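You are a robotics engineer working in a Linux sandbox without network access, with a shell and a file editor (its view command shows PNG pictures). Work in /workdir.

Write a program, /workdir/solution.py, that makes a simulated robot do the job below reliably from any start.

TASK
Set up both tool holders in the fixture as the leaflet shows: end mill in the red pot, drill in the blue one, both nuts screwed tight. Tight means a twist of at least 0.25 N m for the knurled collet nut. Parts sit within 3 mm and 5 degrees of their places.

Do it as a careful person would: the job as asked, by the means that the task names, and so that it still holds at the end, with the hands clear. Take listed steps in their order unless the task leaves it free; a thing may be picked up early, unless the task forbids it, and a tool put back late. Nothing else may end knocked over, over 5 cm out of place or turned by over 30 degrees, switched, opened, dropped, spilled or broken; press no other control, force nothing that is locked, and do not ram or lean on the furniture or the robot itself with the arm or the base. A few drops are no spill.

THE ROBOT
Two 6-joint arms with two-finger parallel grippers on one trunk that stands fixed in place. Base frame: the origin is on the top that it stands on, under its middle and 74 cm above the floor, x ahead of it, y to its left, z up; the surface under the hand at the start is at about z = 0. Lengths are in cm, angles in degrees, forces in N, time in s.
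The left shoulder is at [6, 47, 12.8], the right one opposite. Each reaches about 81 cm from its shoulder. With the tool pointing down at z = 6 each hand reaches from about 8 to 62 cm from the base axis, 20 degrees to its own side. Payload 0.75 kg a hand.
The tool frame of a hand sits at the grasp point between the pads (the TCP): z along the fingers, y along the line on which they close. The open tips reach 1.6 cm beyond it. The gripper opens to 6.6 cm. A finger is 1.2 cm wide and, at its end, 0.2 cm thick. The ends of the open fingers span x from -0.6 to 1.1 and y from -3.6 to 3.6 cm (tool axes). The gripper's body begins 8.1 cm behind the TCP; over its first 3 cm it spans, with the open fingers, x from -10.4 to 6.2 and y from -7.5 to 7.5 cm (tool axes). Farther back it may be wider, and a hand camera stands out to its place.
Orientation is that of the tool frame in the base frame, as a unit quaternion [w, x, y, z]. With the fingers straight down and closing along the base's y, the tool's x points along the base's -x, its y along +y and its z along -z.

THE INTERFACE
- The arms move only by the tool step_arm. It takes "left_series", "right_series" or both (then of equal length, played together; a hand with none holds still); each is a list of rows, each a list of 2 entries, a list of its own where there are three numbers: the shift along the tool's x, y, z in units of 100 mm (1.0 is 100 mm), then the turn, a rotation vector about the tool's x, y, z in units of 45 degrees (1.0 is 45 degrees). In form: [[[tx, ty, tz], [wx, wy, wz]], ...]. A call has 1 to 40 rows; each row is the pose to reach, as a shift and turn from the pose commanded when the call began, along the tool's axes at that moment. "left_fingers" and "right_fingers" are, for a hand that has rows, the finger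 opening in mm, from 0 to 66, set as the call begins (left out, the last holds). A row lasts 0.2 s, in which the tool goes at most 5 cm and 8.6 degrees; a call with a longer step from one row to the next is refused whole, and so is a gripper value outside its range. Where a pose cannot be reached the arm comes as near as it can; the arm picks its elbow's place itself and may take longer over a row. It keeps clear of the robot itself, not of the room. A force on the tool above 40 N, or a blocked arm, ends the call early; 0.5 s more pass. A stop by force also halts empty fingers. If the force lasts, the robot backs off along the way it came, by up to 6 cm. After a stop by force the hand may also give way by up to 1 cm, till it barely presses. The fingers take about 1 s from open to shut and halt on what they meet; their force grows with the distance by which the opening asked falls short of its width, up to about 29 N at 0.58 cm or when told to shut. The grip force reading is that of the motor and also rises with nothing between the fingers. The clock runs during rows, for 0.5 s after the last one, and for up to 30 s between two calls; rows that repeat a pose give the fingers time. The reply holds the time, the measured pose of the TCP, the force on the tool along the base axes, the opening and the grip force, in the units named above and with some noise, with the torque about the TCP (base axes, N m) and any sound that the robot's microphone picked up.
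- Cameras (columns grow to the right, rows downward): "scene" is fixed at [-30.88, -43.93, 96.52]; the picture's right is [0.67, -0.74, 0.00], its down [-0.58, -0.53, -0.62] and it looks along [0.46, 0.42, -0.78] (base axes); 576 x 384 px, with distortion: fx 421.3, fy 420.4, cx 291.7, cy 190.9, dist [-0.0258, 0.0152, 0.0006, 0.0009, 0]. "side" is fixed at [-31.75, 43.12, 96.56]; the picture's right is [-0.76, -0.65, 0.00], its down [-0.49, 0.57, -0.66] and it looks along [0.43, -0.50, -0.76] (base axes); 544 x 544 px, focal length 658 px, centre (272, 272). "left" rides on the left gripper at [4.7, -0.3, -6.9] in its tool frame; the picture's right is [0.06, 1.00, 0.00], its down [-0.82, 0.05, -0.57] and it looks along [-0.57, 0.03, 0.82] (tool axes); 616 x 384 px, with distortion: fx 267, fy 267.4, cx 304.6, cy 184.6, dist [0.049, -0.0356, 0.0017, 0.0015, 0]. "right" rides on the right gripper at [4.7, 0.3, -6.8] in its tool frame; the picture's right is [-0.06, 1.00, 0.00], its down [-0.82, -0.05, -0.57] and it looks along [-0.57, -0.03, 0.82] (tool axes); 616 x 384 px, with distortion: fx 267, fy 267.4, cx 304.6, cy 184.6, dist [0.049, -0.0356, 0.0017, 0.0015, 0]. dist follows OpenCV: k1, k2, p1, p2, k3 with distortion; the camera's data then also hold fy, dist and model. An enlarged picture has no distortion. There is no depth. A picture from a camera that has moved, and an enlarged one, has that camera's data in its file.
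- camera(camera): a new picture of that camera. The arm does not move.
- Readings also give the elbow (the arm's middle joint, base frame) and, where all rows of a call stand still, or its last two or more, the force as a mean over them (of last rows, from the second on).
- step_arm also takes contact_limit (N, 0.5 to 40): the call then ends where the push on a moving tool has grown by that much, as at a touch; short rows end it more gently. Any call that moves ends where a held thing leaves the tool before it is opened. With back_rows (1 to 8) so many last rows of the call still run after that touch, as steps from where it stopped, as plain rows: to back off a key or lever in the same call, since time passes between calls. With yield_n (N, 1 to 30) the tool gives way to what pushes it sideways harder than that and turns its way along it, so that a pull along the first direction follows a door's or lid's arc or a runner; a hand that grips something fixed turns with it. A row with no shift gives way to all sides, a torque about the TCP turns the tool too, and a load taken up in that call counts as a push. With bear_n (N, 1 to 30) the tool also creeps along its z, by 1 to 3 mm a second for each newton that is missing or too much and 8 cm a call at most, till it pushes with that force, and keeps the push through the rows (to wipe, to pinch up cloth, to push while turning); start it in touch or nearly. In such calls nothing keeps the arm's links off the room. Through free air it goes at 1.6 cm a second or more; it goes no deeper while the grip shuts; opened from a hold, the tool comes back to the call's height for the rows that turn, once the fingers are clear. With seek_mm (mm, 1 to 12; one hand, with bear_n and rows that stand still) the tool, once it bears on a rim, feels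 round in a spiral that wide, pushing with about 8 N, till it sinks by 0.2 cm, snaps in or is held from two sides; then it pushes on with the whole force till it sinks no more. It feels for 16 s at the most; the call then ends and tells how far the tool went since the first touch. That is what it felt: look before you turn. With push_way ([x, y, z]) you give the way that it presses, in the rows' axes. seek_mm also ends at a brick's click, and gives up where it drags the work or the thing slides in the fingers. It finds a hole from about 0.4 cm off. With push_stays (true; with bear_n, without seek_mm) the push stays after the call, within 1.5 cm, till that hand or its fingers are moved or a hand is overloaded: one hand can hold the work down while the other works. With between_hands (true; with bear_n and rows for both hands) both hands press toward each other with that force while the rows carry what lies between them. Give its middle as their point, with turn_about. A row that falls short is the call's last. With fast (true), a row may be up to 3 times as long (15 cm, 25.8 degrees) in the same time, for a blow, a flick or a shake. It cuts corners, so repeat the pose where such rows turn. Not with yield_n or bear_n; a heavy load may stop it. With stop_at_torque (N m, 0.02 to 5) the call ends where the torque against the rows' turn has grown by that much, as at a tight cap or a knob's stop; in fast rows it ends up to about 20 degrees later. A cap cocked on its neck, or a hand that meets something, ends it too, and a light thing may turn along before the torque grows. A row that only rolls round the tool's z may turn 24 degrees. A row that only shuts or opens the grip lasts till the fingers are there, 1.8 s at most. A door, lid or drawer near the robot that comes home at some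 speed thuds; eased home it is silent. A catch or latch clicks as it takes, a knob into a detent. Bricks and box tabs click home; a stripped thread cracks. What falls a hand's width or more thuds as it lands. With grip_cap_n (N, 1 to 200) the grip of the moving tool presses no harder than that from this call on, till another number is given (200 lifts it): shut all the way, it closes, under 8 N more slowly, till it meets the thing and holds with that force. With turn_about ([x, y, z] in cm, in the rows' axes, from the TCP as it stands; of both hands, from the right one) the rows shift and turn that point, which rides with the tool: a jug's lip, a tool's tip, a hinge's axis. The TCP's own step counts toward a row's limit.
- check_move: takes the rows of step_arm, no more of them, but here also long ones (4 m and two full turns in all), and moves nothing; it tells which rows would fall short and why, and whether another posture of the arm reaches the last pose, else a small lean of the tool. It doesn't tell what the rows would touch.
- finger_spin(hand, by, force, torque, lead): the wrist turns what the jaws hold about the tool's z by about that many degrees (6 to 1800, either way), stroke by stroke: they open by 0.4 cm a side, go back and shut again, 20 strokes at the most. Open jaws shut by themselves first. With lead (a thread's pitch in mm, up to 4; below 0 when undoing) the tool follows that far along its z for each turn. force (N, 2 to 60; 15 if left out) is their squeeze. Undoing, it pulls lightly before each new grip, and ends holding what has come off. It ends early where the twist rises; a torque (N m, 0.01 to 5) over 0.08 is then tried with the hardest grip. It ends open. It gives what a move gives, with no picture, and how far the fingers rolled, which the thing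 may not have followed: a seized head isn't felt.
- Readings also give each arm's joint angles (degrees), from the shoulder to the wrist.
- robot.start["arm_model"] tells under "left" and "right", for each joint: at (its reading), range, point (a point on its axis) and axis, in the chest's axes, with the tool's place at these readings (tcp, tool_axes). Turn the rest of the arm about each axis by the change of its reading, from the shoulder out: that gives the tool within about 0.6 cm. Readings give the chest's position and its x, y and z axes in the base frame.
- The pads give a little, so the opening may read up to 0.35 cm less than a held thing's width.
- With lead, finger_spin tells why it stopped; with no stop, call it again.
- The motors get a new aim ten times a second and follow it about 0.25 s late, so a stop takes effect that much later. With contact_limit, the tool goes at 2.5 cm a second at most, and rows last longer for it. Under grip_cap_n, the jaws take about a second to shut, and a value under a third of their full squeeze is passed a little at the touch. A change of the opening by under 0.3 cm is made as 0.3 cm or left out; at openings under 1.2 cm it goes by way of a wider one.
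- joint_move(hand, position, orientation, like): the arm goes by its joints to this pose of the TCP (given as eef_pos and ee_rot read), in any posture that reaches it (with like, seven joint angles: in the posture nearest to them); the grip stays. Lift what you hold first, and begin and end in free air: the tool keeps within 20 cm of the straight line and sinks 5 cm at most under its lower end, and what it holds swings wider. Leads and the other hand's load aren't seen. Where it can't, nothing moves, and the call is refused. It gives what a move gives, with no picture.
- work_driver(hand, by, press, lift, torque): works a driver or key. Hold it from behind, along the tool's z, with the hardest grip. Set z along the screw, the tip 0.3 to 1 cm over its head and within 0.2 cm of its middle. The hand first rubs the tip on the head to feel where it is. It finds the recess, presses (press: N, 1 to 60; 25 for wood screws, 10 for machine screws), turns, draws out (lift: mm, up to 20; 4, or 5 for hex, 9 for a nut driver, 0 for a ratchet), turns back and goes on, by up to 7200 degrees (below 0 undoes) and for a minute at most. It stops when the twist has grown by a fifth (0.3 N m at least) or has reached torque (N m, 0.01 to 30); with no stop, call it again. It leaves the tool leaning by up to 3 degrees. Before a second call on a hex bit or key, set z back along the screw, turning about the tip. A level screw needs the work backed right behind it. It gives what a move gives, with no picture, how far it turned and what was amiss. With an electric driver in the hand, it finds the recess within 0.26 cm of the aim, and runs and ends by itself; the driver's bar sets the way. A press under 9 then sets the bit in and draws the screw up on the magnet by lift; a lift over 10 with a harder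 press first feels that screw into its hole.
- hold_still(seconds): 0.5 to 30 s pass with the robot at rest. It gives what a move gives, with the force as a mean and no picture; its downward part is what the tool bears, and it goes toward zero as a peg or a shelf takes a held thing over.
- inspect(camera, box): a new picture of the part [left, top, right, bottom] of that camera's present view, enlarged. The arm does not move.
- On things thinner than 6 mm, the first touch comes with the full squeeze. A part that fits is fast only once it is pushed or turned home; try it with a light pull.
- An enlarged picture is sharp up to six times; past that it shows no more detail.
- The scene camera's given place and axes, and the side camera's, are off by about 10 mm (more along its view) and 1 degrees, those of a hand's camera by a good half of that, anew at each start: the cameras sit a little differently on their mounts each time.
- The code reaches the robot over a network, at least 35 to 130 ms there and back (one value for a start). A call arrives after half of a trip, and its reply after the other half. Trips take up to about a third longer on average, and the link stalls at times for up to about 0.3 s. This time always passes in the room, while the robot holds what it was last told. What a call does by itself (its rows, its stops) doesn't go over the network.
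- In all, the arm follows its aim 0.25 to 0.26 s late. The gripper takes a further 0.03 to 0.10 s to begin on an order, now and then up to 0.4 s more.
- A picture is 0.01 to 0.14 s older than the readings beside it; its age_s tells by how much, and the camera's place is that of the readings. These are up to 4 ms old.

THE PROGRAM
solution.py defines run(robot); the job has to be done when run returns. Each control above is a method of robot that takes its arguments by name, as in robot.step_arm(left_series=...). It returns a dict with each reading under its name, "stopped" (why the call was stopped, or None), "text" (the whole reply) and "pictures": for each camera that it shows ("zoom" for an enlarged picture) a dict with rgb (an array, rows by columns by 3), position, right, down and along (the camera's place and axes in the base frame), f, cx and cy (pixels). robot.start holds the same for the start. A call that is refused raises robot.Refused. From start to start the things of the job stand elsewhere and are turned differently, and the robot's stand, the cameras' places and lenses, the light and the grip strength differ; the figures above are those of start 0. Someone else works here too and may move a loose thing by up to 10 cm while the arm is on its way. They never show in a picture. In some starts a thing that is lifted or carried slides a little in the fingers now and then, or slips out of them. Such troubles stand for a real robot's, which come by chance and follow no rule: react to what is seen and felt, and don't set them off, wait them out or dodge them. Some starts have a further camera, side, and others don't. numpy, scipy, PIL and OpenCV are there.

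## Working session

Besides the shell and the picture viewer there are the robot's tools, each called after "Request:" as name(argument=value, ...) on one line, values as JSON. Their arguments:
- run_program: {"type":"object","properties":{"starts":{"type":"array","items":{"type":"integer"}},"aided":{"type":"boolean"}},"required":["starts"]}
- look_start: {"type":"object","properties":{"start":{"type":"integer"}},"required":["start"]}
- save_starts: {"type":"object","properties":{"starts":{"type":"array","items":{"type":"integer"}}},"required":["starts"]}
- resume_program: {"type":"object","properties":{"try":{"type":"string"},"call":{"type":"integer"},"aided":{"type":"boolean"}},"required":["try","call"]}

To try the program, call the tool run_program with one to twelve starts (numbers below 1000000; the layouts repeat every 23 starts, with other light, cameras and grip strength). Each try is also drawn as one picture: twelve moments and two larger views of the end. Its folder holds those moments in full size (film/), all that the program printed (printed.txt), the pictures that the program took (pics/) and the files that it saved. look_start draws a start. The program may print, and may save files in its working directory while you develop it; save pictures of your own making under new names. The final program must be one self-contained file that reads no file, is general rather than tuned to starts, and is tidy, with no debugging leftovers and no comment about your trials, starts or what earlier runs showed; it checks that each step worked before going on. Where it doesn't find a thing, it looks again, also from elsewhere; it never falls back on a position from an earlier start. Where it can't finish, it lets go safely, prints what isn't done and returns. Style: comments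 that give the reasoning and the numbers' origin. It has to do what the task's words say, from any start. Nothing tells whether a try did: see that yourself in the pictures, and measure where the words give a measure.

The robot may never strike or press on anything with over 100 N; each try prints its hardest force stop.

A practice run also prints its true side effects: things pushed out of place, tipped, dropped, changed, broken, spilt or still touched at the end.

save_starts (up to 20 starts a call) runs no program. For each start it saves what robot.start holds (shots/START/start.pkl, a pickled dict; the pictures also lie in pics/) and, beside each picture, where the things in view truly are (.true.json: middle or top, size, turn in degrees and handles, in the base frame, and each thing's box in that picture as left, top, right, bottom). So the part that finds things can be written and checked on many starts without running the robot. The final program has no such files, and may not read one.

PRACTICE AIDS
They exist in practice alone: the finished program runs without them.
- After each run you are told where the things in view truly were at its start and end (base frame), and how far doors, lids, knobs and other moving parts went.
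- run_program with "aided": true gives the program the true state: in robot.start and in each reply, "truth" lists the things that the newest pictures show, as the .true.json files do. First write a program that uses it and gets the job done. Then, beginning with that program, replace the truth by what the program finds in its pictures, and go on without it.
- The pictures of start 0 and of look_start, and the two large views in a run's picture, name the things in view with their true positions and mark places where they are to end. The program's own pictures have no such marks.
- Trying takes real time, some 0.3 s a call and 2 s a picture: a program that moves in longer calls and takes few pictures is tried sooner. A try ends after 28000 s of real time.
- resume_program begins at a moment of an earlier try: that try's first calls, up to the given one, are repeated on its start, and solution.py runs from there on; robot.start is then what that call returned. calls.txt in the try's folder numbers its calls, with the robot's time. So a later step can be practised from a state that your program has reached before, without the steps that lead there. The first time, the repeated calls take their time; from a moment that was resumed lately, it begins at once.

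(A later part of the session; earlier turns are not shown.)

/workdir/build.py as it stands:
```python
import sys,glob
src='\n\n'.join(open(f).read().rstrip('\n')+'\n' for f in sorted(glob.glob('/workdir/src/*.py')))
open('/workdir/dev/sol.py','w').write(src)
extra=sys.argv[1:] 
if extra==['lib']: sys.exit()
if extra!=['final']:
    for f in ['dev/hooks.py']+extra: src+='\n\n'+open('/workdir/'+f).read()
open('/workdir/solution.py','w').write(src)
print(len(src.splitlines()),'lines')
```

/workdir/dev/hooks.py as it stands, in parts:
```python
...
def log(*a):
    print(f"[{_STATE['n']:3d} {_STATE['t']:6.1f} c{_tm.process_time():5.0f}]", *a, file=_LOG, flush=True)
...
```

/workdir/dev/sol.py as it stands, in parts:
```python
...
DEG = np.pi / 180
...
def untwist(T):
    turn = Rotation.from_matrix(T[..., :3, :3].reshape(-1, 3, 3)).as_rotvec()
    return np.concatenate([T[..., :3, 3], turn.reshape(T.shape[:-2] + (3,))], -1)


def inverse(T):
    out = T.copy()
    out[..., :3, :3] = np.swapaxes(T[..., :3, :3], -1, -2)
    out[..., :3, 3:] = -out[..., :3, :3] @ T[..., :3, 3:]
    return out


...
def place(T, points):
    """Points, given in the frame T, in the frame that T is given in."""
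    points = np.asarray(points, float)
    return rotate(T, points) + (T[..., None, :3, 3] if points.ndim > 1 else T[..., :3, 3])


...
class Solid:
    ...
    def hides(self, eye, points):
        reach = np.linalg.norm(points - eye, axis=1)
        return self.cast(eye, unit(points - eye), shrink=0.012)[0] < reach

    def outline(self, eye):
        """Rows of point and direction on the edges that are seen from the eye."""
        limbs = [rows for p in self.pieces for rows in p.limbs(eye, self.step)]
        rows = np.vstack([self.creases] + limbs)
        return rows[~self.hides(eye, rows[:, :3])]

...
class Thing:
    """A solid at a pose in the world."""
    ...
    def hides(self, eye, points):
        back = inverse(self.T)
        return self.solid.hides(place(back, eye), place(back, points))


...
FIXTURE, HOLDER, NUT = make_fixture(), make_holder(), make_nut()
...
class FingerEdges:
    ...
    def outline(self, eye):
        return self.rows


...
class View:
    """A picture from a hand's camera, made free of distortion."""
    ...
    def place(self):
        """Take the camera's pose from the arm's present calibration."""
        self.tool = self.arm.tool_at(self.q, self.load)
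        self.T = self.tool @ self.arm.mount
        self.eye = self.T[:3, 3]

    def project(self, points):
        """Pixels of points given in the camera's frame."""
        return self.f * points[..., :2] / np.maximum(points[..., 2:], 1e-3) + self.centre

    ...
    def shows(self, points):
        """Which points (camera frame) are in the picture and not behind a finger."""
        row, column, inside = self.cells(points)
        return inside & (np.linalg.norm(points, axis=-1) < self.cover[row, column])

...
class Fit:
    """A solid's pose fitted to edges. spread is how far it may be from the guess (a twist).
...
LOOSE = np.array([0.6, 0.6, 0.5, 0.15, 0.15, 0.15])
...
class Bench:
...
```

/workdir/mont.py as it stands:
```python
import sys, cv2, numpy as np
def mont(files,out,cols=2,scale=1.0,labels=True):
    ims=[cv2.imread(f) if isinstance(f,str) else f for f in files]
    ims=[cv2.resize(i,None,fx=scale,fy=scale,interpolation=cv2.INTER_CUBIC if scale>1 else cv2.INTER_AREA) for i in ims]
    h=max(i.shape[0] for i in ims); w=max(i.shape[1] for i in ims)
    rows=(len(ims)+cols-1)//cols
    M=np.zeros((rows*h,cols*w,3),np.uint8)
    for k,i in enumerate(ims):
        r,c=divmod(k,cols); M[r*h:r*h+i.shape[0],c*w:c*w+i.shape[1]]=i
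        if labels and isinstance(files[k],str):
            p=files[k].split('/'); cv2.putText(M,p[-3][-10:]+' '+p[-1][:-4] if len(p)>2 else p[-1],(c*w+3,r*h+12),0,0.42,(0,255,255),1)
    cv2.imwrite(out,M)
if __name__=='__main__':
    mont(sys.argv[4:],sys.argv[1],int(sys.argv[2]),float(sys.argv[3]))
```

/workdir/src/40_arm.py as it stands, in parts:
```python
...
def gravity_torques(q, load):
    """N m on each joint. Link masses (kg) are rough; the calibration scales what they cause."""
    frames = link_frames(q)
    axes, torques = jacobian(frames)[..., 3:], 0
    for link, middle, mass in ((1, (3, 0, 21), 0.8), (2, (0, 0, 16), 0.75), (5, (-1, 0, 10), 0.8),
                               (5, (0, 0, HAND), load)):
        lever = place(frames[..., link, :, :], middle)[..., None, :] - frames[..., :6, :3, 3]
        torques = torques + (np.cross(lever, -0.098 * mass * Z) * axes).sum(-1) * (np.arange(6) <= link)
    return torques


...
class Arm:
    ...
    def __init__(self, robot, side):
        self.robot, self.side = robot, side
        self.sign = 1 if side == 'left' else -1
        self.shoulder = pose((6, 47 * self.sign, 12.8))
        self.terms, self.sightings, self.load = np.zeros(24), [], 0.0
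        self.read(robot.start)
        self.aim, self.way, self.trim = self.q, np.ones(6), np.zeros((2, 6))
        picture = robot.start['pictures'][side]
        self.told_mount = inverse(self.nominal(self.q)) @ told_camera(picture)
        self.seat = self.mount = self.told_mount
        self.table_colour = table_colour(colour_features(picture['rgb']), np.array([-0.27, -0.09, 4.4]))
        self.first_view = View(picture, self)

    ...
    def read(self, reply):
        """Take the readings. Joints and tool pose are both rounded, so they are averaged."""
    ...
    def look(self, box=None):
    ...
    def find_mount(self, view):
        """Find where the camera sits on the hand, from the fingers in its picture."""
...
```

```bash
cd /workdir && python3 - <<'E'
s=open('src/40_arm.py').read()
s=s.replace("torques = torques + (np.cross(lever, -0.098 * mass * Z) * axes).sum(-1) * (np.arange(6) <= link)","arm = (np.cross(Z, lever) * axes).sum(-1) * (np.arange(6) <= link)\n        torques = torques + 0.098 * np.asarray(mass)[..., None] * arm")
open('src/40_arm.py','w').write(s)
E
cat > dev/util.py <<'E'
import sys,time,pickle,glob,json,os; sys.path[:0]=['/workdir/dev','/workdir']
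import sol; from sol import *
from mont import mont
np.set_printoptions(precision=2,suppress=True,linewidth=190)
def pic(path):
    j=json.load(open(path[:-4]+'.json')); j['rgb']=cv2.imread(path)[...,::-1]; return j
def draw(v,items,scale=1.5,others=None,text=''):
    im=cv2.resize((255*(v.rgb[...,::-1]/255.)**0.7).astype(np.uint8),None,fx=scale,fy=scale,interpolation=cv2.INTER_CUBIC)
    for k,(solid,T) in enumerate(items):
        rows=solid.outline(place(inverse(T),v.eye)); W=place(T,rows[:,:3]); L=place(inverse(v.T),W); ok=v.shows(L)
        for s2,T2 in items:
            if T2 is not T: ok[ok]=~Thing(s2,T2).hides(v.eye,W[ok])
        for u in (v.project(L[ok])+.5)*scale-.5: cv2.circle(im,tuple((u*16).round().astype(int).tolist()),12,[(0,255,255),(255,0,255),(255,255,0),(0,128,255)][k%4],-1,cv2.LINE_AA,4)
    cv2.putText(im,text,(4,16),0,.55,(255,255,255),1,cv2.LINE_AA)
    return im
class Stub:
    def __init__(s,start): s.start=start
    def camera(s,camera): return dict(pictures={camera:s.next})
def start_of(run):
    return pickle.load(open('/workdir/shots/%d/start.pkl'%int(run.split('start')[1]),'rb'))
def load(run):
    """views of a dev run, with the calibration that the run ended with"""
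    R=pickle.load(open(f'/workdir/runs/{run}/rec.pkl','rb')); V=[]; b=None
    for r in R['views']:
        p=dict(r['meta']); p['rgb']=cv2.imdecode(r['png'],1); r['pic']=p
    st=dict(R['calls'][0][2]); st['pictures']={r['side']:r['pic'] for r in R['views'][:2]}
    b=Bench(Stub(st))
    for a in (b.left,b.right):
        A=R['arms'][a.side]; a.terms,a.seat,a.mount,a.table_colour,a.sightings=A['terms'],A['seat'],A['mount'],A['table'],A['sightings']
    return b,R
def view(b,r,then=False):
    a=getattr(b,r['side']); a.q,a.opening,a.load=r['q'],r['opening'],r['load']
    if then and 'terms' in r: a.terms,a.mount,a.seat=r['terms'],r['mount'],r['seat']
    v=View(r['pic'],a); v.rec=r; return v
E
cat > dev/t1.py <<'E'
from util import *
ims=[]
for run in ('005_start0','005_start2','005_start7'):
    L=pickle.load(open(f'runs/{run}/log.pkl','rb')); files=[f for f in sorted(glob.glob(f'runs/{run}/pics/*.png')) if '/000' not in f]
    st=Stub(start_of(run)); b=Bench(st)
    for a in (b.left,b.right): a.find_mount(a.first_view)
    seq=[];k=0
    for n,kw,o in L[1:]:
        if 'left_eef_pos' in o: last=o
        if n=='camera': seq.append((kw['camera'],files[k],last)); k+=1
    for side in ('right','left'):
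        a=getattr(b,side); out=[]
        for i,(h,f,last) in enumerate([s for s in seq if s[0]==side][3:]):
            st.next=pic(f); a.read(last); t=time.time(); n=len(a.sightings); v0=a.look(); v=b.look(a)
            fit=Fit(FIXTURE,b.things['fixture'].T,[v],[],LOOSE/3) if 'fixture' in b.things else None
            d=untwist(inverse(v0.tool)@v.tool)
            out.append(f"{int(v.anchored)}:{fit.support:.2f} {np.linalg.norm(d[:3])*10:.1f}mm {np.linalg.norm(d[3:])/DEG:.2f}d")
            if i in(0,5): ims.append(draw(v,[(FIXTURE,fit.T)],1))
        print(run,side,' | '.join(out)); print('   ',a.terms[:12]/DEG,a.terms[12:15],a.terms[15:18]/DEG,a.terms[18:21],a.terms[21:]/DEG,b.things['fixture'].T[:2,3],round(time.time()-t,2))
mont(ims,'v/a.png',3)
E
python3 build.py lib; python3 dev/t1.py
```

```text
005_start0 right 1:0.90 13.9mm 5.07d | 1:0.76 8.0mm 0.58d | 1:0.82 3.0mm 0.60d | 1:0.77 0.9mm 0.08d | 1:0.80 0.5mm 0.09d | 1:0.76 1.4mm 0.36d | 1:0.91 0.2mm 0.13d | 1:0.87 1.0mm 0.14d | 1:0.83 0.4mm 0.02d | 1:0.85 0.4mm 0.09d | 1:0.86 0.4mm 0.08d | 1:0.83 0.3mm 0.03d | 1:0.81 0.1mm 0.04d | 1:0.82 0.2mm 0.08d | 1:0.85 0.4mm 0.06d | 1:0.80 0.1mm 0.03d
    [ 0.   -0.44  0.66 -4.25 -0.86 -2.28  0.    0.02 -0.02  0.11  0.09 -0.  ] [-0.   0.  -0.3] [-0.01  0.14  0.  ] [-0.    0.01  0.  ] [-0.16  0.05  0.04] [19.16 -9.77] 0.09
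005_start0 left 1:0.80 14.1mm 2.45d | 1:0.76 4.3mm 1.10d | 1:0.77 3.3mm 0.41d | 1:0.77 0.3mm 0.08d | 1:0.78 0.6mm 0.05d | 1:0.78 0.3mm 0.08d | 1:0.74 0.6mm 0.09d | 1:0.77 0.4mm 0.09d | 1:0.84 0.2mm 0.05d | 1:0.80 0.1mm 0.04d | 1:0.73 0.4mm 0.06d | 1:0.83 0.3mm 0.09d | 1:0.80 0.1mm 0.03d | 1:0.77 0.3mm 0.06d | 1:0.78 0.2mm 0.04d | 1:0.77 0.1mm 0.01d
    [-0.59 -0.46  0.29 -1.62  0.55  0.78  0.    0.03 -0.   -0.02 -0.1  -0.  ] [ 2.17 -0.47 -0.35] [-0.07  0.12 -0.02] [0.01 0.06 0.03] [-0.12 -0.07 -0.06] [19.16 -9.77] 0.09
005_start2 right 1:0.85 3.1mm 1.45d | 1:0.74 3.1mm 0.79d | 1:0.77 4.3mm 0.56d | 1:0.80 1.4mm 0.47d | 1:0.78 1.1mm 0.30d | 1:0.79 0.7mm 0.08d | 1:0.85 0.4mm 0.06d | 1:0.83 0.4mm 0.03d | 1:0.77 0.4mm 0.10d | 1:0.73 0.2mm 0.05d | 1:0.76 0.7mm 0.05d | 1:0.76 0.3mm 0.06d | 1:0.85 0.5mm 0.11d | 1:0.76 0.7mm 0.07d | 1:0.79 0.3mm 0.15d | 1:0.76 0.3mm 0.10d
    [ 0.    0.01 -0.13 -0.55 -0.66 -1.04  0.   -0.02 -0.09 -0.01  0.02 -0.  ] [-0.    0.   -0.31] [0.12 0.47 0.  ] [-0.04 -0.01  0.01] [-0.21  0.07  0.14] [13.56 -3.97] 0.09
005_start2 left 1:0.79 18.2mm 9.93d | 1:0.80 4.9mm 0.42d | 1:0.76 0.9mm 0.21d | 1:0.78 0.5mm 0.22d | 1:0.70 0.7mm 0.36d | 1:0.72 0.7mm 0.25d | 1:0.74 1.1mm 0.19d | 1:0.72 0.5mm 0.09d | 1:0.70 0.6mm 0.13d | 1:0.76 0.6mm 0.14d | 1:0.76 1.0mm 0.33d | 1:0.84 0.3mm 0.12d | 1:0.74 1.4mm 0.17d | 1:0.79 0.3mm 0.35d | 1:0.84 0.1mm 0.10d | 1:0.80 0.4mm 0.07d
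    [-2.96  0.56  0.56  8.95 -0.4  -3.99  0.   -0.02 -0.1  -0.34  0.22 -0.  ] [ 0.75 -0.71 -0.27] [ 0.36 -0.51 -0.09] [0.03 0.05 0.04] [-0.15 -0.1  -0.15] [13.56 -3.97] 0.08
005_start7 right 1:0.90 18.1mm 6.79d | 1:0.80 2.7mm 0.30d | 1:0.85 1.6mm 0.29d | 1:0.82 1.4mm 0.35d | 1:0.81 0.4mm 0.09d | 1:0.80 0.4mm 0.17d | 1:0.87 0.7mm 0.13d | 1:0.83 0.3mm 0.06d | 1:0.80 0.4mm 0.06d | 1:0.70 0.3mm 0.04d | 1:0.81 0.7mm 0.08d | 1:0.82 0.5mm 0.09d | 1:0.83 0.3mm 0.18d | 1:0.80 0.4mm 0.33d | 1:0.79 0.3mm 0.21d | 1:0.78 0.2mm 0.02d
    [ 0.    0.95  0.1  -6.06 -0.27 -1.29  0.    0.01 -0.08  0.19 -0.1   0.  ] [ 0.    0.   -0.21] [ 0.32 -0.29  0.  ] [-0.   -0.02  0.  ] [-0.22  0.1   0.07] [14.72 -4.66] 0.08
005_start7 left 1:0.77 15.3mm 4.84d | 1:0.79 3.2mm 1.41d | 1:0.74 2.1mm 0.39d | 1:0.77 1.0mm 0.12d | 1:0.74 0.9mm 0.19d | 1:0.76 0.7mm 0.10d | 1:0.77 0.4mm 0.14d | 1:0.74 0.4mm 0.17d | 1:0.75 0.3mm 0.04d | 1:0.75 0.2mm 0.05d | 1:0.73 0.4mm 0.13d | 1:0.83 0.1mm 0.06d | 1:0.70 0.0mm 0.06d | 1:0.76 1.0mm 0.23d | 1:0.84 0.4mm 0.09d | 1:0.80 0.3mm 0.03d
    [-0.85  0.7  -0.26 -3.27 -1.66  1.25  0.   -0.03  0.11  0.24 -0.14 -0.  ] [ 3.04 -0.18 -0.27] [-0.91 -0.07 -0.03] [ 0.05 -0.   -0.02] [-0.18 -0.16 -0.24] [14.72 -4.66] 0.08
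```

```bash
cd /workdir; ls -la; wc -l src/*.py dev/*.py
```

```text
total 112
drwxr-xr-x 10 agent agent  4096 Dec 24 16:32 .
drwxr-xr-x 22 root  root   4096 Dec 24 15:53 ..
-rw-r--r--  1 agent agent   385 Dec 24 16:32 build.py
drwxr-xr-x  2 agent agent  4096 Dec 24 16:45 dev
drwxr-xr-x  2 agent agent  4096 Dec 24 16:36 exp
-rw-r--r--  1 agent agent   815 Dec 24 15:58 mont.py
drwxr-xr-x  2 agent agent  4096 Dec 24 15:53 pics
drwxr-xr-x 16 agent agent  4096 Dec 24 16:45 runs
drwxr-xr-x 22 agent agent  4096 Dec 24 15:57 shots
-rw-r--r--  1 agent agent 60098 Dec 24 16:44 solution.py
drwxr-xr-x  2 agent agent  4096 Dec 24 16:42 src
drwxr-xr-x  3 agent agent  4096 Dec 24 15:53 start0
drwxr-xr-x  2 agent agent  4096 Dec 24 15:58 v
    16 src/00_head.py
    70 src/10_geom.py
   212 src/20_solids.py
   110 src/25_shapes.py
   249 src/30_vision.py
   300 src/40_arm.py
   155 src/50_bench.py
    21 dev/fake.py
    58 dev/hooks.py
  1124 dev/sol.py
     9 dev/t0.py
    20 dev/t1.py
    34 dev/util.py
    18 dev/x_survey.py
  2396 total
```

```bash
cd /workdir; cat src/00_head.py src/10_geom.py src/20_solids.py src/25_shapes.py
```

```text
"""Set up two tool holders in the tightening fixture, in the order of the leaflet.

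Lengths are in cm and angles in radians unless a name or comment says otherwise. A pose is a
4x4 matrix. The world frame is the robot's base frame, with the table top at z = 0.
"""
from functools import cached_property, lru_cache
from itertools import product

import cv2
import numpy as np
from scipy.spatial import ConvexHull
from scipy.spatial.transform import Rotation

DEG = np.pi / 180
X, Y, Z = np.eye(3)
RNG = np.random.default_rng(0)
# ---------------------------------------------------------------------------------------------
# Poses. All of these take stacks of arguments as well as single ones.
# ---------------------------------------------------------------------------------------------

def unit(v):
    return v / (np.linalg.norm(v, axis=-1, keepdims=True) + 1e-12)


def pose(shift=(0, 0, 0), turn=(0, 0, 0)):
    """The pose with this origin and this rotation vector."""
    shift, turn = np.broadcast_arrays(np.asarray(shift, float), np.asarray(turn, float))
    T = np.zeros(shift.shape[:-1] + (4, 4))
    R = Rotation.from_rotvec(turn.reshape(-1, 3).copy()).as_matrix()
    T[..., :3, :3] = R.reshape(shift.shape + (3,))
    T[..., :3, 3] = shift
    T[..., 3, 3] = 1
    return T


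def spin(axis, angle):
    return pose(turn=np.multiply.outer(angle, axis))


def twist(x):
    """The pose for six numbers: a shift and a rotation vector."""
    return pose(x[..., :3], x[..., 3:])


def untwist(T):
    turn = Rotation.from_matrix(T[..., :3, :3].reshape(-1, 3, 3)).as_rotvec()
    return np.concatenate([T[..., :3, 3], turn.reshape(T.shape[:-2] + (3,))], -1)


def inverse(T):
    out = T.copy()
    out[..., :3, :3] = np.swapaxes(T[..., :3, :3], -1, -2)
    out[..., :3, 3:] = -out[..., :3, :3] @ T[..., :3, 3:]
    return out


def rotate(T, vectors):
    return np.asarray(vectors, float) @ np.swapaxes(T[..., :3, :3], -1, -2)


def place(T, points):
    """Points, given in the frame T, in the frame that T is given in."""
    points = np.asarray(points, float)
    return rotate(T, points) + (T[..., None, :3, 3] if points.ndim > 1 else T[..., :3, 3])


def aligning(a, b):
    """The smallest turn that takes direction a to direction b."""
    axis = np.cross(a, b)
    return pose(turn=unit(axis) * np.arctan2(np.linalg.norm(axis), a @ b))


def angle_between(a, b):
    return np.arccos(np.clip((unit(a) * unit(b)).sum(-1), -1, 1))


def heading(v):
    return np.arctan2(v[..., 1], v[..., 0])


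def wrap(angle, period=2 * np.pi):
    return (angle + period / 2) % period - period / 2


def grid(*axes):
    return np.stack(np.meshgrid(*axes, indexing='ij'), -1).reshape(-1, len(axes))
# ---------------------------------------------------------------------------------------------
# Solids. One description serves to predict pictures, to fit edges and to keep clear.
# ---------------------------------------------------------------------------------------------

# How each surface looks next to the table top, which cancels a camera's gain and colour cast:
# mean and spread of log(red/green), log(blue/green) and log brightness, less the table's.
PAINTS = {
    'table': ((0.00, 0.00, 0.00), (0.07, 0.05, 0.30)),
    'steel': ((0.30, 0.10, 0.20), (0.09, 0.08, 0.50)),
    'black': ((0.30, 0.14, -0.85), (0.12, 0.12, 0.40)),
    'cream': ((0.33, -0.10, 0.45), (0.07, 0.07, 0.40)),
    'paper': ((0.32, 0.07, 0.50), (0.10, 0.10, 0.50)),
    'red': ((1.40, 0.00, -0.40), (0.40, 0.20, 0.40)),
    'blue': ((-0.60, 0.80, -0.40), (0.40, 0.25, 0.40)),
    'gold': ((0.55, -0.90, -0.10), (0.15, 0.40, 0.45)),
    'violet': ((0.35, 0.25, -0.50), (0.12, 0.12, 0.45)),
    'other': ((0.25, 0.05, -0.10), (0.25, 0.25, 0.80)),
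}
PAINT = {name: i for i, name in enumerate(PAINTS)}


def line_points(a, b, step):
    """Rows of point and direction along a straight edge."""
    count = int(np.clip(np.linalg.norm(b - a) / step, 1, 30))
    along = (np.arange(count)[:, None] + 0.5) / count
    return np.c_[a + along * (b - a), np.tile(unit(b - a), (count, 1))]


class Hull:
    """The convex hull of some corners."""
    cone = (0, 0, 1e3, 0)

    def __init__(self, paint, corners):
        self.paint = paint
        self.corners = np.array(corners, float)
        self.planes = np.unique(ConvexHull(self.corners).equations.round(6), axis=0)

    def creases(self, step):
        on = np.abs(self.corners @ self.planes[:, :3].T + self.planes[:, 3]) < 1e-3
        return [line_points(self.corners[i], self.corners[j], step)
                for i in range(len(on)) for j in range(i) if (on[i] & on[j]).sum() > 1]

    def limbs(self, eye, step):
        return []


def block(paint, xs, ys, zs):
    return Hull(paint, grid(xs, ys, zs))


class Drum:
    """An upright cone or cylinder from (z, radius) low to high, perhaps cut off by a plane."""

    def __init__(self, paint, low, high, x=0.0, y=0.0, cut=None, rims=(True, True)):
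        self.paint, self.ends, self.rims = paint, (low, high), rims
        slope = (high[1] - low[1]) / (high[0] - low[0])
        self.cone = (x, y, low[1] - slope * low[0], slope)
        self.planes = np.array([(0, 0, -1, low[0]), (0, 0, 1, -high[0])] + ([cut] if cut else []))
        self.corners = np.vstack([grid((x - r, x + r), (y - r, y + r), (z,)) for z, r in self.ends])

    def rim(self, end, angles):
        z, r = self.ends[end]
        c, s = np.cos(angles), np.sin(angles)
        return np.c_[self.cone[0] + r * c, self.cone[1] + r * s, 0 * c + z, -s, c, 0 * c]

    def uncut(self, rows):
        return rows[(rows[:, :3] @ self.planes[:, :3].T + self.planes[:, 3] < 1e-6).all(1)]

    def creases(self, step):
        counts = [max(int(2 * np.pi * r / step), 8) for z, r in self.ends]
        return [self.uncut(self.rim(end, np.arange(n) * 2 * np.pi / n))
                for end, n in enumerate(counts) if self.rims[end]]

    def limbs(self, eye, step):
        """The two lines where rays from the eye graze the mantle."""
        x, y, radius, slope = self.cone
        off = eye - (x, y, 0)
        cosine = (radius + slope * eye[2]) / (np.hypot(off[0], off[1]) + 1e-9)
        if abs(cosine) >= 1 or self.ends[1][0] - self.ends[0][0] < step / 2:
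            return []
        angles = heading(off) + np.arccos(cosine) * np.array([1, -1])
        return [self.uncut(line_points(a[:3], b[:3], step))
                for a, b in zip(self.rim(0, angles), self.rim(1, angles))]


def lathe(paint, profile, **more):
    """Drums along a profile of (z, radius) corners."""
    return [Drum(paint, a, b, rims=(i == 0 or profile[i - 1][0] == a[0], True), **more)
            for i, (a, b) in enumerate(zip(profile, profile[1:])) if b[0] > a[0]]


def mouth(paint, z, radius, **more):
    """The opening of a bore, which for the eye is a disc on the face."""
    return Drum(paint, (z - 0.004, radius), (z + 0.004, radius), rims=(False, True), **more)


def sphere_points(count):
    i = np.arange(count) + 0.5
    z, angle = 1 - 2 * i / count, i * np.pi * (3 - 5 ** 0.5)
    return np.c_[np.sqrt(1 - z * z) * np.cos(angle), np.sqrt(1 - z * z) * np.sin(angle), z]


BEARINGS = sphere_points(160)  # 16 degrees apart: a solid looks much the same within that.


class Solid:
    """A union of convex pieces; step is the spacing of the points along its edges."""

    def __init__(self, pieces, step=0.5):
        self.pieces, self.step = pieces, step
        sides = max(len(p.planes) for p in pieces)
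        planes = np.array([np.resize(p.planes, (sides, 4)) for p in pieces])
        self.normals = planes[..., :3].transpose(1, 2, 0)
        self.offsets = planes[..., 3].T[:, None]
        self.cones = np.array([p.cone for p in pieces], float).T
        self.paints = np.array([PAINT[p.paint] for p in pieces])
        corners = np.vstack([p.corners for p in pieces])
        self.low, self.high = corners.min(0), corners.max(0)
        self.middle = (self.low + self.high) / 2
        self.radius = np.linalg.norm(self.high - self.middle)

    def gap(self, points):
        """Distance from the surface, below 0 inside; it errs on the small side off corners."""
        gaps = np.linalg.norm(points - np.clip(points, self.low, self.high), axis=-1)
        near = gaps < 4
        P = points[near]
        x, y, radius, slope = self.cones
        mantle = np.hypot(P[:, :1] - x, P[:, 1:2] - y) - radius - slope * P[:, 2:]
        faces = (P @ self.normals + self.offsets).max(0)
        exact = np.maximum(faces, mantle / np.hypot(1, slope)).min(1)
        gaps[near] = np.where(gaps[near] > 0, np.maximum(exact, gaps[near]), exact)
        return gaps

    def cast(self, eye, rays, shrink=0.0):
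        """Distance to the first hit along each unit ray (inf for none), and the paint there."""
        depth, paint = np.full(len(rays), np.inf), np.zeros(len(rays), int)
        off = self.middle - eye
        near = off @ off - np.maximum(rays @ off, 0) ** 2 < self.radius ** 2
        D = rays[near]
        rate = D @ self.normals + 1e-12
        t = -((eye @ self.normals)[:, None] + self.offsets + shrink) / rate
        enter = np.where(rate < 0, t, -np.inf).max(0)
        leave = np.where(rate > 0, t, np.inf).min(0)
        x, y, radius, slope = self.cones
        x, y, radius = eye[0] - x, eye[1] - y, radius + slope * eye[2] - shrink
        widen = slope * D[:, 2:]
        a = D[:, :1] ** 2 + D[:, 1:2] ** 2 - widen ** 2 + 1e-12
        b = x * D[:, :1] + y * D[:, 1:2] - radius * widen
        square = b * b - a * (x * x + y * y - radius ** 2)
        root = np.sqrt(np.maximum(square, 0))
        enter = np.maximum(enter, np.where((a > 0) | (widen > 0), (-b - root) / a, -np.inf))
        leave = np.minimum(leave, np.where((a > 0) | (widen < 0), (-b + root) / a, np.inf))
        enter[(enter >= leave) | (leave < 0)] = np.inf
        depth[near], paint[near] = enter.min(1), self.paints[enter.argmin(1)]
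        return depth, paint

    @cached_property
    def creases(self):
        return np.vstack([rows for p in self.pieces for rows in p.creases(self.step)])

    def hides(self, eye, points):
        reach = np.linalg.norm(points - eye, axis=1)
        return self.cast(eye, unit(points - eye), shrink=0.012)[0] < reach

    def outline(self, eye):
        """Rows of point and direction on the edges that are seen from the eye."""
        limbs = [rows for p in self.pieces for rows in p.limbs(eye, self.step)]
        rows = np.vstack([self.creases] + limbs)
        return rows[~self.hides(eye, rows[:, :3])]

    @cached_property
    def glimpses(self):
        """From each bearing: 64 surface points, their paints, 64 edge rows and the area shown."""
        out = []
        for bearing in BEARINGS:
            eye = self.middle + bearing * max(20, 3 * self.radius)
            side = unit(np.cross(bearing, Z if abs(bearing[2]) < 0.99 else X))
            axes = np.array([side, np.cross(bearing, side)])
            spread = (grid(*zip(self.low, self.high)) - self.middle) @ axes.T
            size = spread.max(0) * 1.1
            rays = unit(self.middle + (grid(*[np.linspace(-1, 1, 24)] * 2) * size) @ axes - eye)
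            depth, paint = self.cast(eye, rays)
            hit = np.flatnonzero(depth < np.inf)
            pick = np.resize(RNG.permutation(hit), 64)
            edges = self.outline(eye)
            out.append((eye + rays[pick] * depth[pick, None], paint[pick],
                        edges[np.resize(RNG.permutation(len(edges)), 64)],
                        size.prod() * len(hit)))
        points, paints, edges, area = map(np.array, zip(*out))
        return points, paints, edges, area / area.mean()


class Thing:
    """A solid at a pose in the world."""

    def __init__(self, solid, T=np.eye(4)):
        self.solid, self.T = solid, T

    @property
    def middle(self):
        return place(self.T, self.solid.middle)

    def gap(self, points):
        return self.solid.gap(place(inverse(self.T), points))

    def cast(self, eye, rays):
        back = inverse(self.T)
        return self.solid.cast(place(back, eye), rotate(back, rays))

    def hides(self, eye, points):
        back = inverse(self.T)
        return self.solid.hides(place(back, eye), place(back, points))
# ---------------------------------------------------------------------------------------------
# The things of the job. Sizes were measured by fitting these solids to close-up pictures.
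# A turned part has its z along its axis, with z = 0 at the end that goes down.
# ---------------------------------------------------------------------------------------------

POT_X = {'red': -4.5, 'blue': 4.5}


def make_fixture(top=8.8, radius=3.11, chamfer=0.15, bore=1.6, band0=5.14, band1=7.94, key0=1.8,
                 key1=2.87, key=0.7, key_top=9.65, plate=1.19, lip=1.72):
    pieces = [block('black', (-10, 10), (-5.5, 5.5), (0, plate)),
              block('paper', (-3.23, 3.23), (-5.07, -3.73), (plate - 0.004, plate + 0.004))]
    for colour, x in POT_X.items():
        pieces += [Drum('steel', (plate, radius), (band0, radius), x),
                   Drum(colour, (band0, radius), (band1, radius), x, rims=(False, True)),
                   Drum('steel', (band1, radius), (top - chamfer, radius), x, rims=(False, True)),
                   Drum('steel', (top - chamfer, radius), (top, radius - chamfer), x, rims=(False, True)),
                   mouth('other', top, lip, x=x)]
        pieces += [block('black', (x + s * key0, x + s * key1), (-key, key), (top, key_top))
                   for s in (1, -1)]
    return Solid(pieces, 0.6)


def make_holder(h0=0.25, h1=0.5, hr=0.55, nr=0.35, c0=1.8, c1=2.3, cr=0.82, r0=0.88, r1=1.59,
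                f0=7.3, f1=9.3, fr=2.3, v0=8.0, v1=8.7, nose=1.58, t0=11.6, tr=1.58, bore=1.3,
                sw=0.8, sd=1.63, e=0.1, top=12.9):
    pieces = lathe('black', [(0, hr - h0), (h0, hr), (h1, hr), (h1 + hr - nr, nr), (c0, nr), (c0, cr), (c1, cr)])
    pieces += [Drum('steel', (c1, r0), (f0, r1)), Drum('black', (f0, sd), (f1, sd), rims=(False, False))]
    for s in (1, -1):
        cut = (0, s, 0, sw)
        pieces += [Drum('black', (f0, fr), (v0, fr), cut=cut), Drum('black', (v1, fr), (f1, fr), cut=cut),
                   Drum('black', (v0, 1.95), (v1, 1.95), cut=cut, rims=(False, False))]
    pieces += lathe('steel', [(f1, nose), (t0, nose), (top - e, tr), (top, tr - e)]) + [mouth('other', top, bore)]
    return Solid(pieces, 0.3)


def make_collet(colour, hole, r0=0.9, b0=2.3, b1=2.9, r1=1.2, br=1.15, c0=3.0, cr=1.2, tr=1.0, top=3.4):
    return Solid([Drum('steel', (0, r0), (b0, r1)), Drum(colour, (b0, br), (b1, br)),
                  Drum('steel', (b1, cr), (top, tr)), mouth('other', top, hole), mouth('other', 0, hole)], 0.15)


def make_cutter(paint, r, shank=4.5, top=8.3):
    return Solid([Drum('steel', (0, r), (shank, r)), Drum(paint, (shank, r), (top, r))], 0.15)


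def make_nut(r=2.05, c=2.0, tr=1.75, hole=0.95, top=2.4, bore=1.6):
    return Solid(lathe('black', [(0, r), (c, r), (top, tr)]) + [mouth('other', top, hole), mouth('other', 0, bore)], 0.2)


def make_stand(plate=1.2, y=4.25, r=2.4, bore=1.7, top=8.7):
    pieces = [block('cream', (-4.5, 4.5), (-8.5, 8.5), (0, plate))]
    for s in (1, -1):
        pieces += [Drum('cream', (plate, r), (top, r), y=s * y), mouth('other', top, bore, y=s * y)]
    return Solid(pieces, 0.6)


def make_board(top=2.2, x=6.75, y=9.5):
    return Solid([block('cream', (-x, x), (-y, y), (0, top))], 0.6)


def make_leaflet(front=-9.65, ridge=3.5, top=26.5, back=9.65, w=21, t=0.2, joint=0.75):
    face = [(x, y + d, z) for x in (-w, w) for y, z in ((front, 0), (ridge, top)) for d in (0, t)]
    prop = [(x, y - d, z) for x in (-w, w) for y, z in ((back, 0), (front + t * 2 + (ridge - front) * joint, top * joint)) for d in (0, t)]
    return Solid([Hull('paper', face), Hull('paper', prop)], 1.5)


FIXTURE, HOLDER, NUT = make_fixture(), make_holder(), make_nut()
STAND, BOARD, LEAFLET = make_stand(), make_board(), make_leaflet()
COLLETS = {'red': make_collet('red', 0.6), 'blue': make_collet('blue', 0.4)}
CUTTERS = {'red': make_cutter('violet', 0.6), 'blue': make_cutter('gold', 0.4)}

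TABLE = Thing(Solid([block('table', (-22, 58), (-65, 58), (-5, 0))]))
# What is fixed round the robot: the two walls, the lamp on the left one, the mast between the
# arms and the arms' own feet. All as seen by the fixed cameras, rounded outward.
ROOM = [Thing(Solid([piece])) for piece in (
    block('other', (-60, 70), (56.5, 70), (0, 100)),
    block('other', (56.5, 70), (-100, 70), (0, 100)),
    block('other', (-14, 0), (50, 58), (40, 100)),
    Drum('steel', (0, 4.7), (5, 4.7)),
    Drum('other', (5, 4.2), (11, 3.2)),
    Hull('other', np.vstack([grid((-3.2, 1.8), (-2.3, 2.3), (9,)), grid((-19, -13), (-3, 3), (57,))])),
    block('other', (-20, -1), (-9, 9), (58, 78)))]
FEET = [Thing(Solid([Drum('black', (0, 10.3), (1, 10.3)), Drum('black', (1, 6.5), (10, 6.5)),
                     block('black', (-21, -6), (-5.5, 5.5), (0, 5.5))]), pose((6, y, 0)))
        for y in (47, -47)]


def finger_corners(back):
    """Cross-section of the +y finger, that far behind its tip, for a shut gripper."""
    return grid((-0.1 - 0.364 * back, 0.9 + 0.196 * back), (0.101 * back, 0.169 + 0.445 * back), (1.6 - back,))


def make_fingers(opening):
    corners = np.vstack([finger_corners(0), finger_corners(8)]) + (0, opening / 2, 0)
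    flare = grid((-1, 2.6), (0.6, 6), (-2.8, -6)) + (0, opening / 2, 0)
    return Solid([Hull('black', c * (1, s, 1)) for s in (1, -1) for c in (corners, flare)])


class FingerEdges:
    """The finger edges that the hand's camera sees sharply, for finding where the camera sits."""
    middle = np.zeros(3)

    def __init__(self, opening):
        tip = finger_corners(0)
        lines = [(tip[0], tip[2]), (tip[0], finger_corners(5)[0]), (tip[3], finger_corners(2.5)[3])]
        self.rows = np.vstack([line_points(*((np.array(ends) + (0, opening / 2, 0)) * (1, s, 1)), 0.15)
                               for ends in lines for s in (1, -1)])

    def outline(self, eye):
        return self.rows
```

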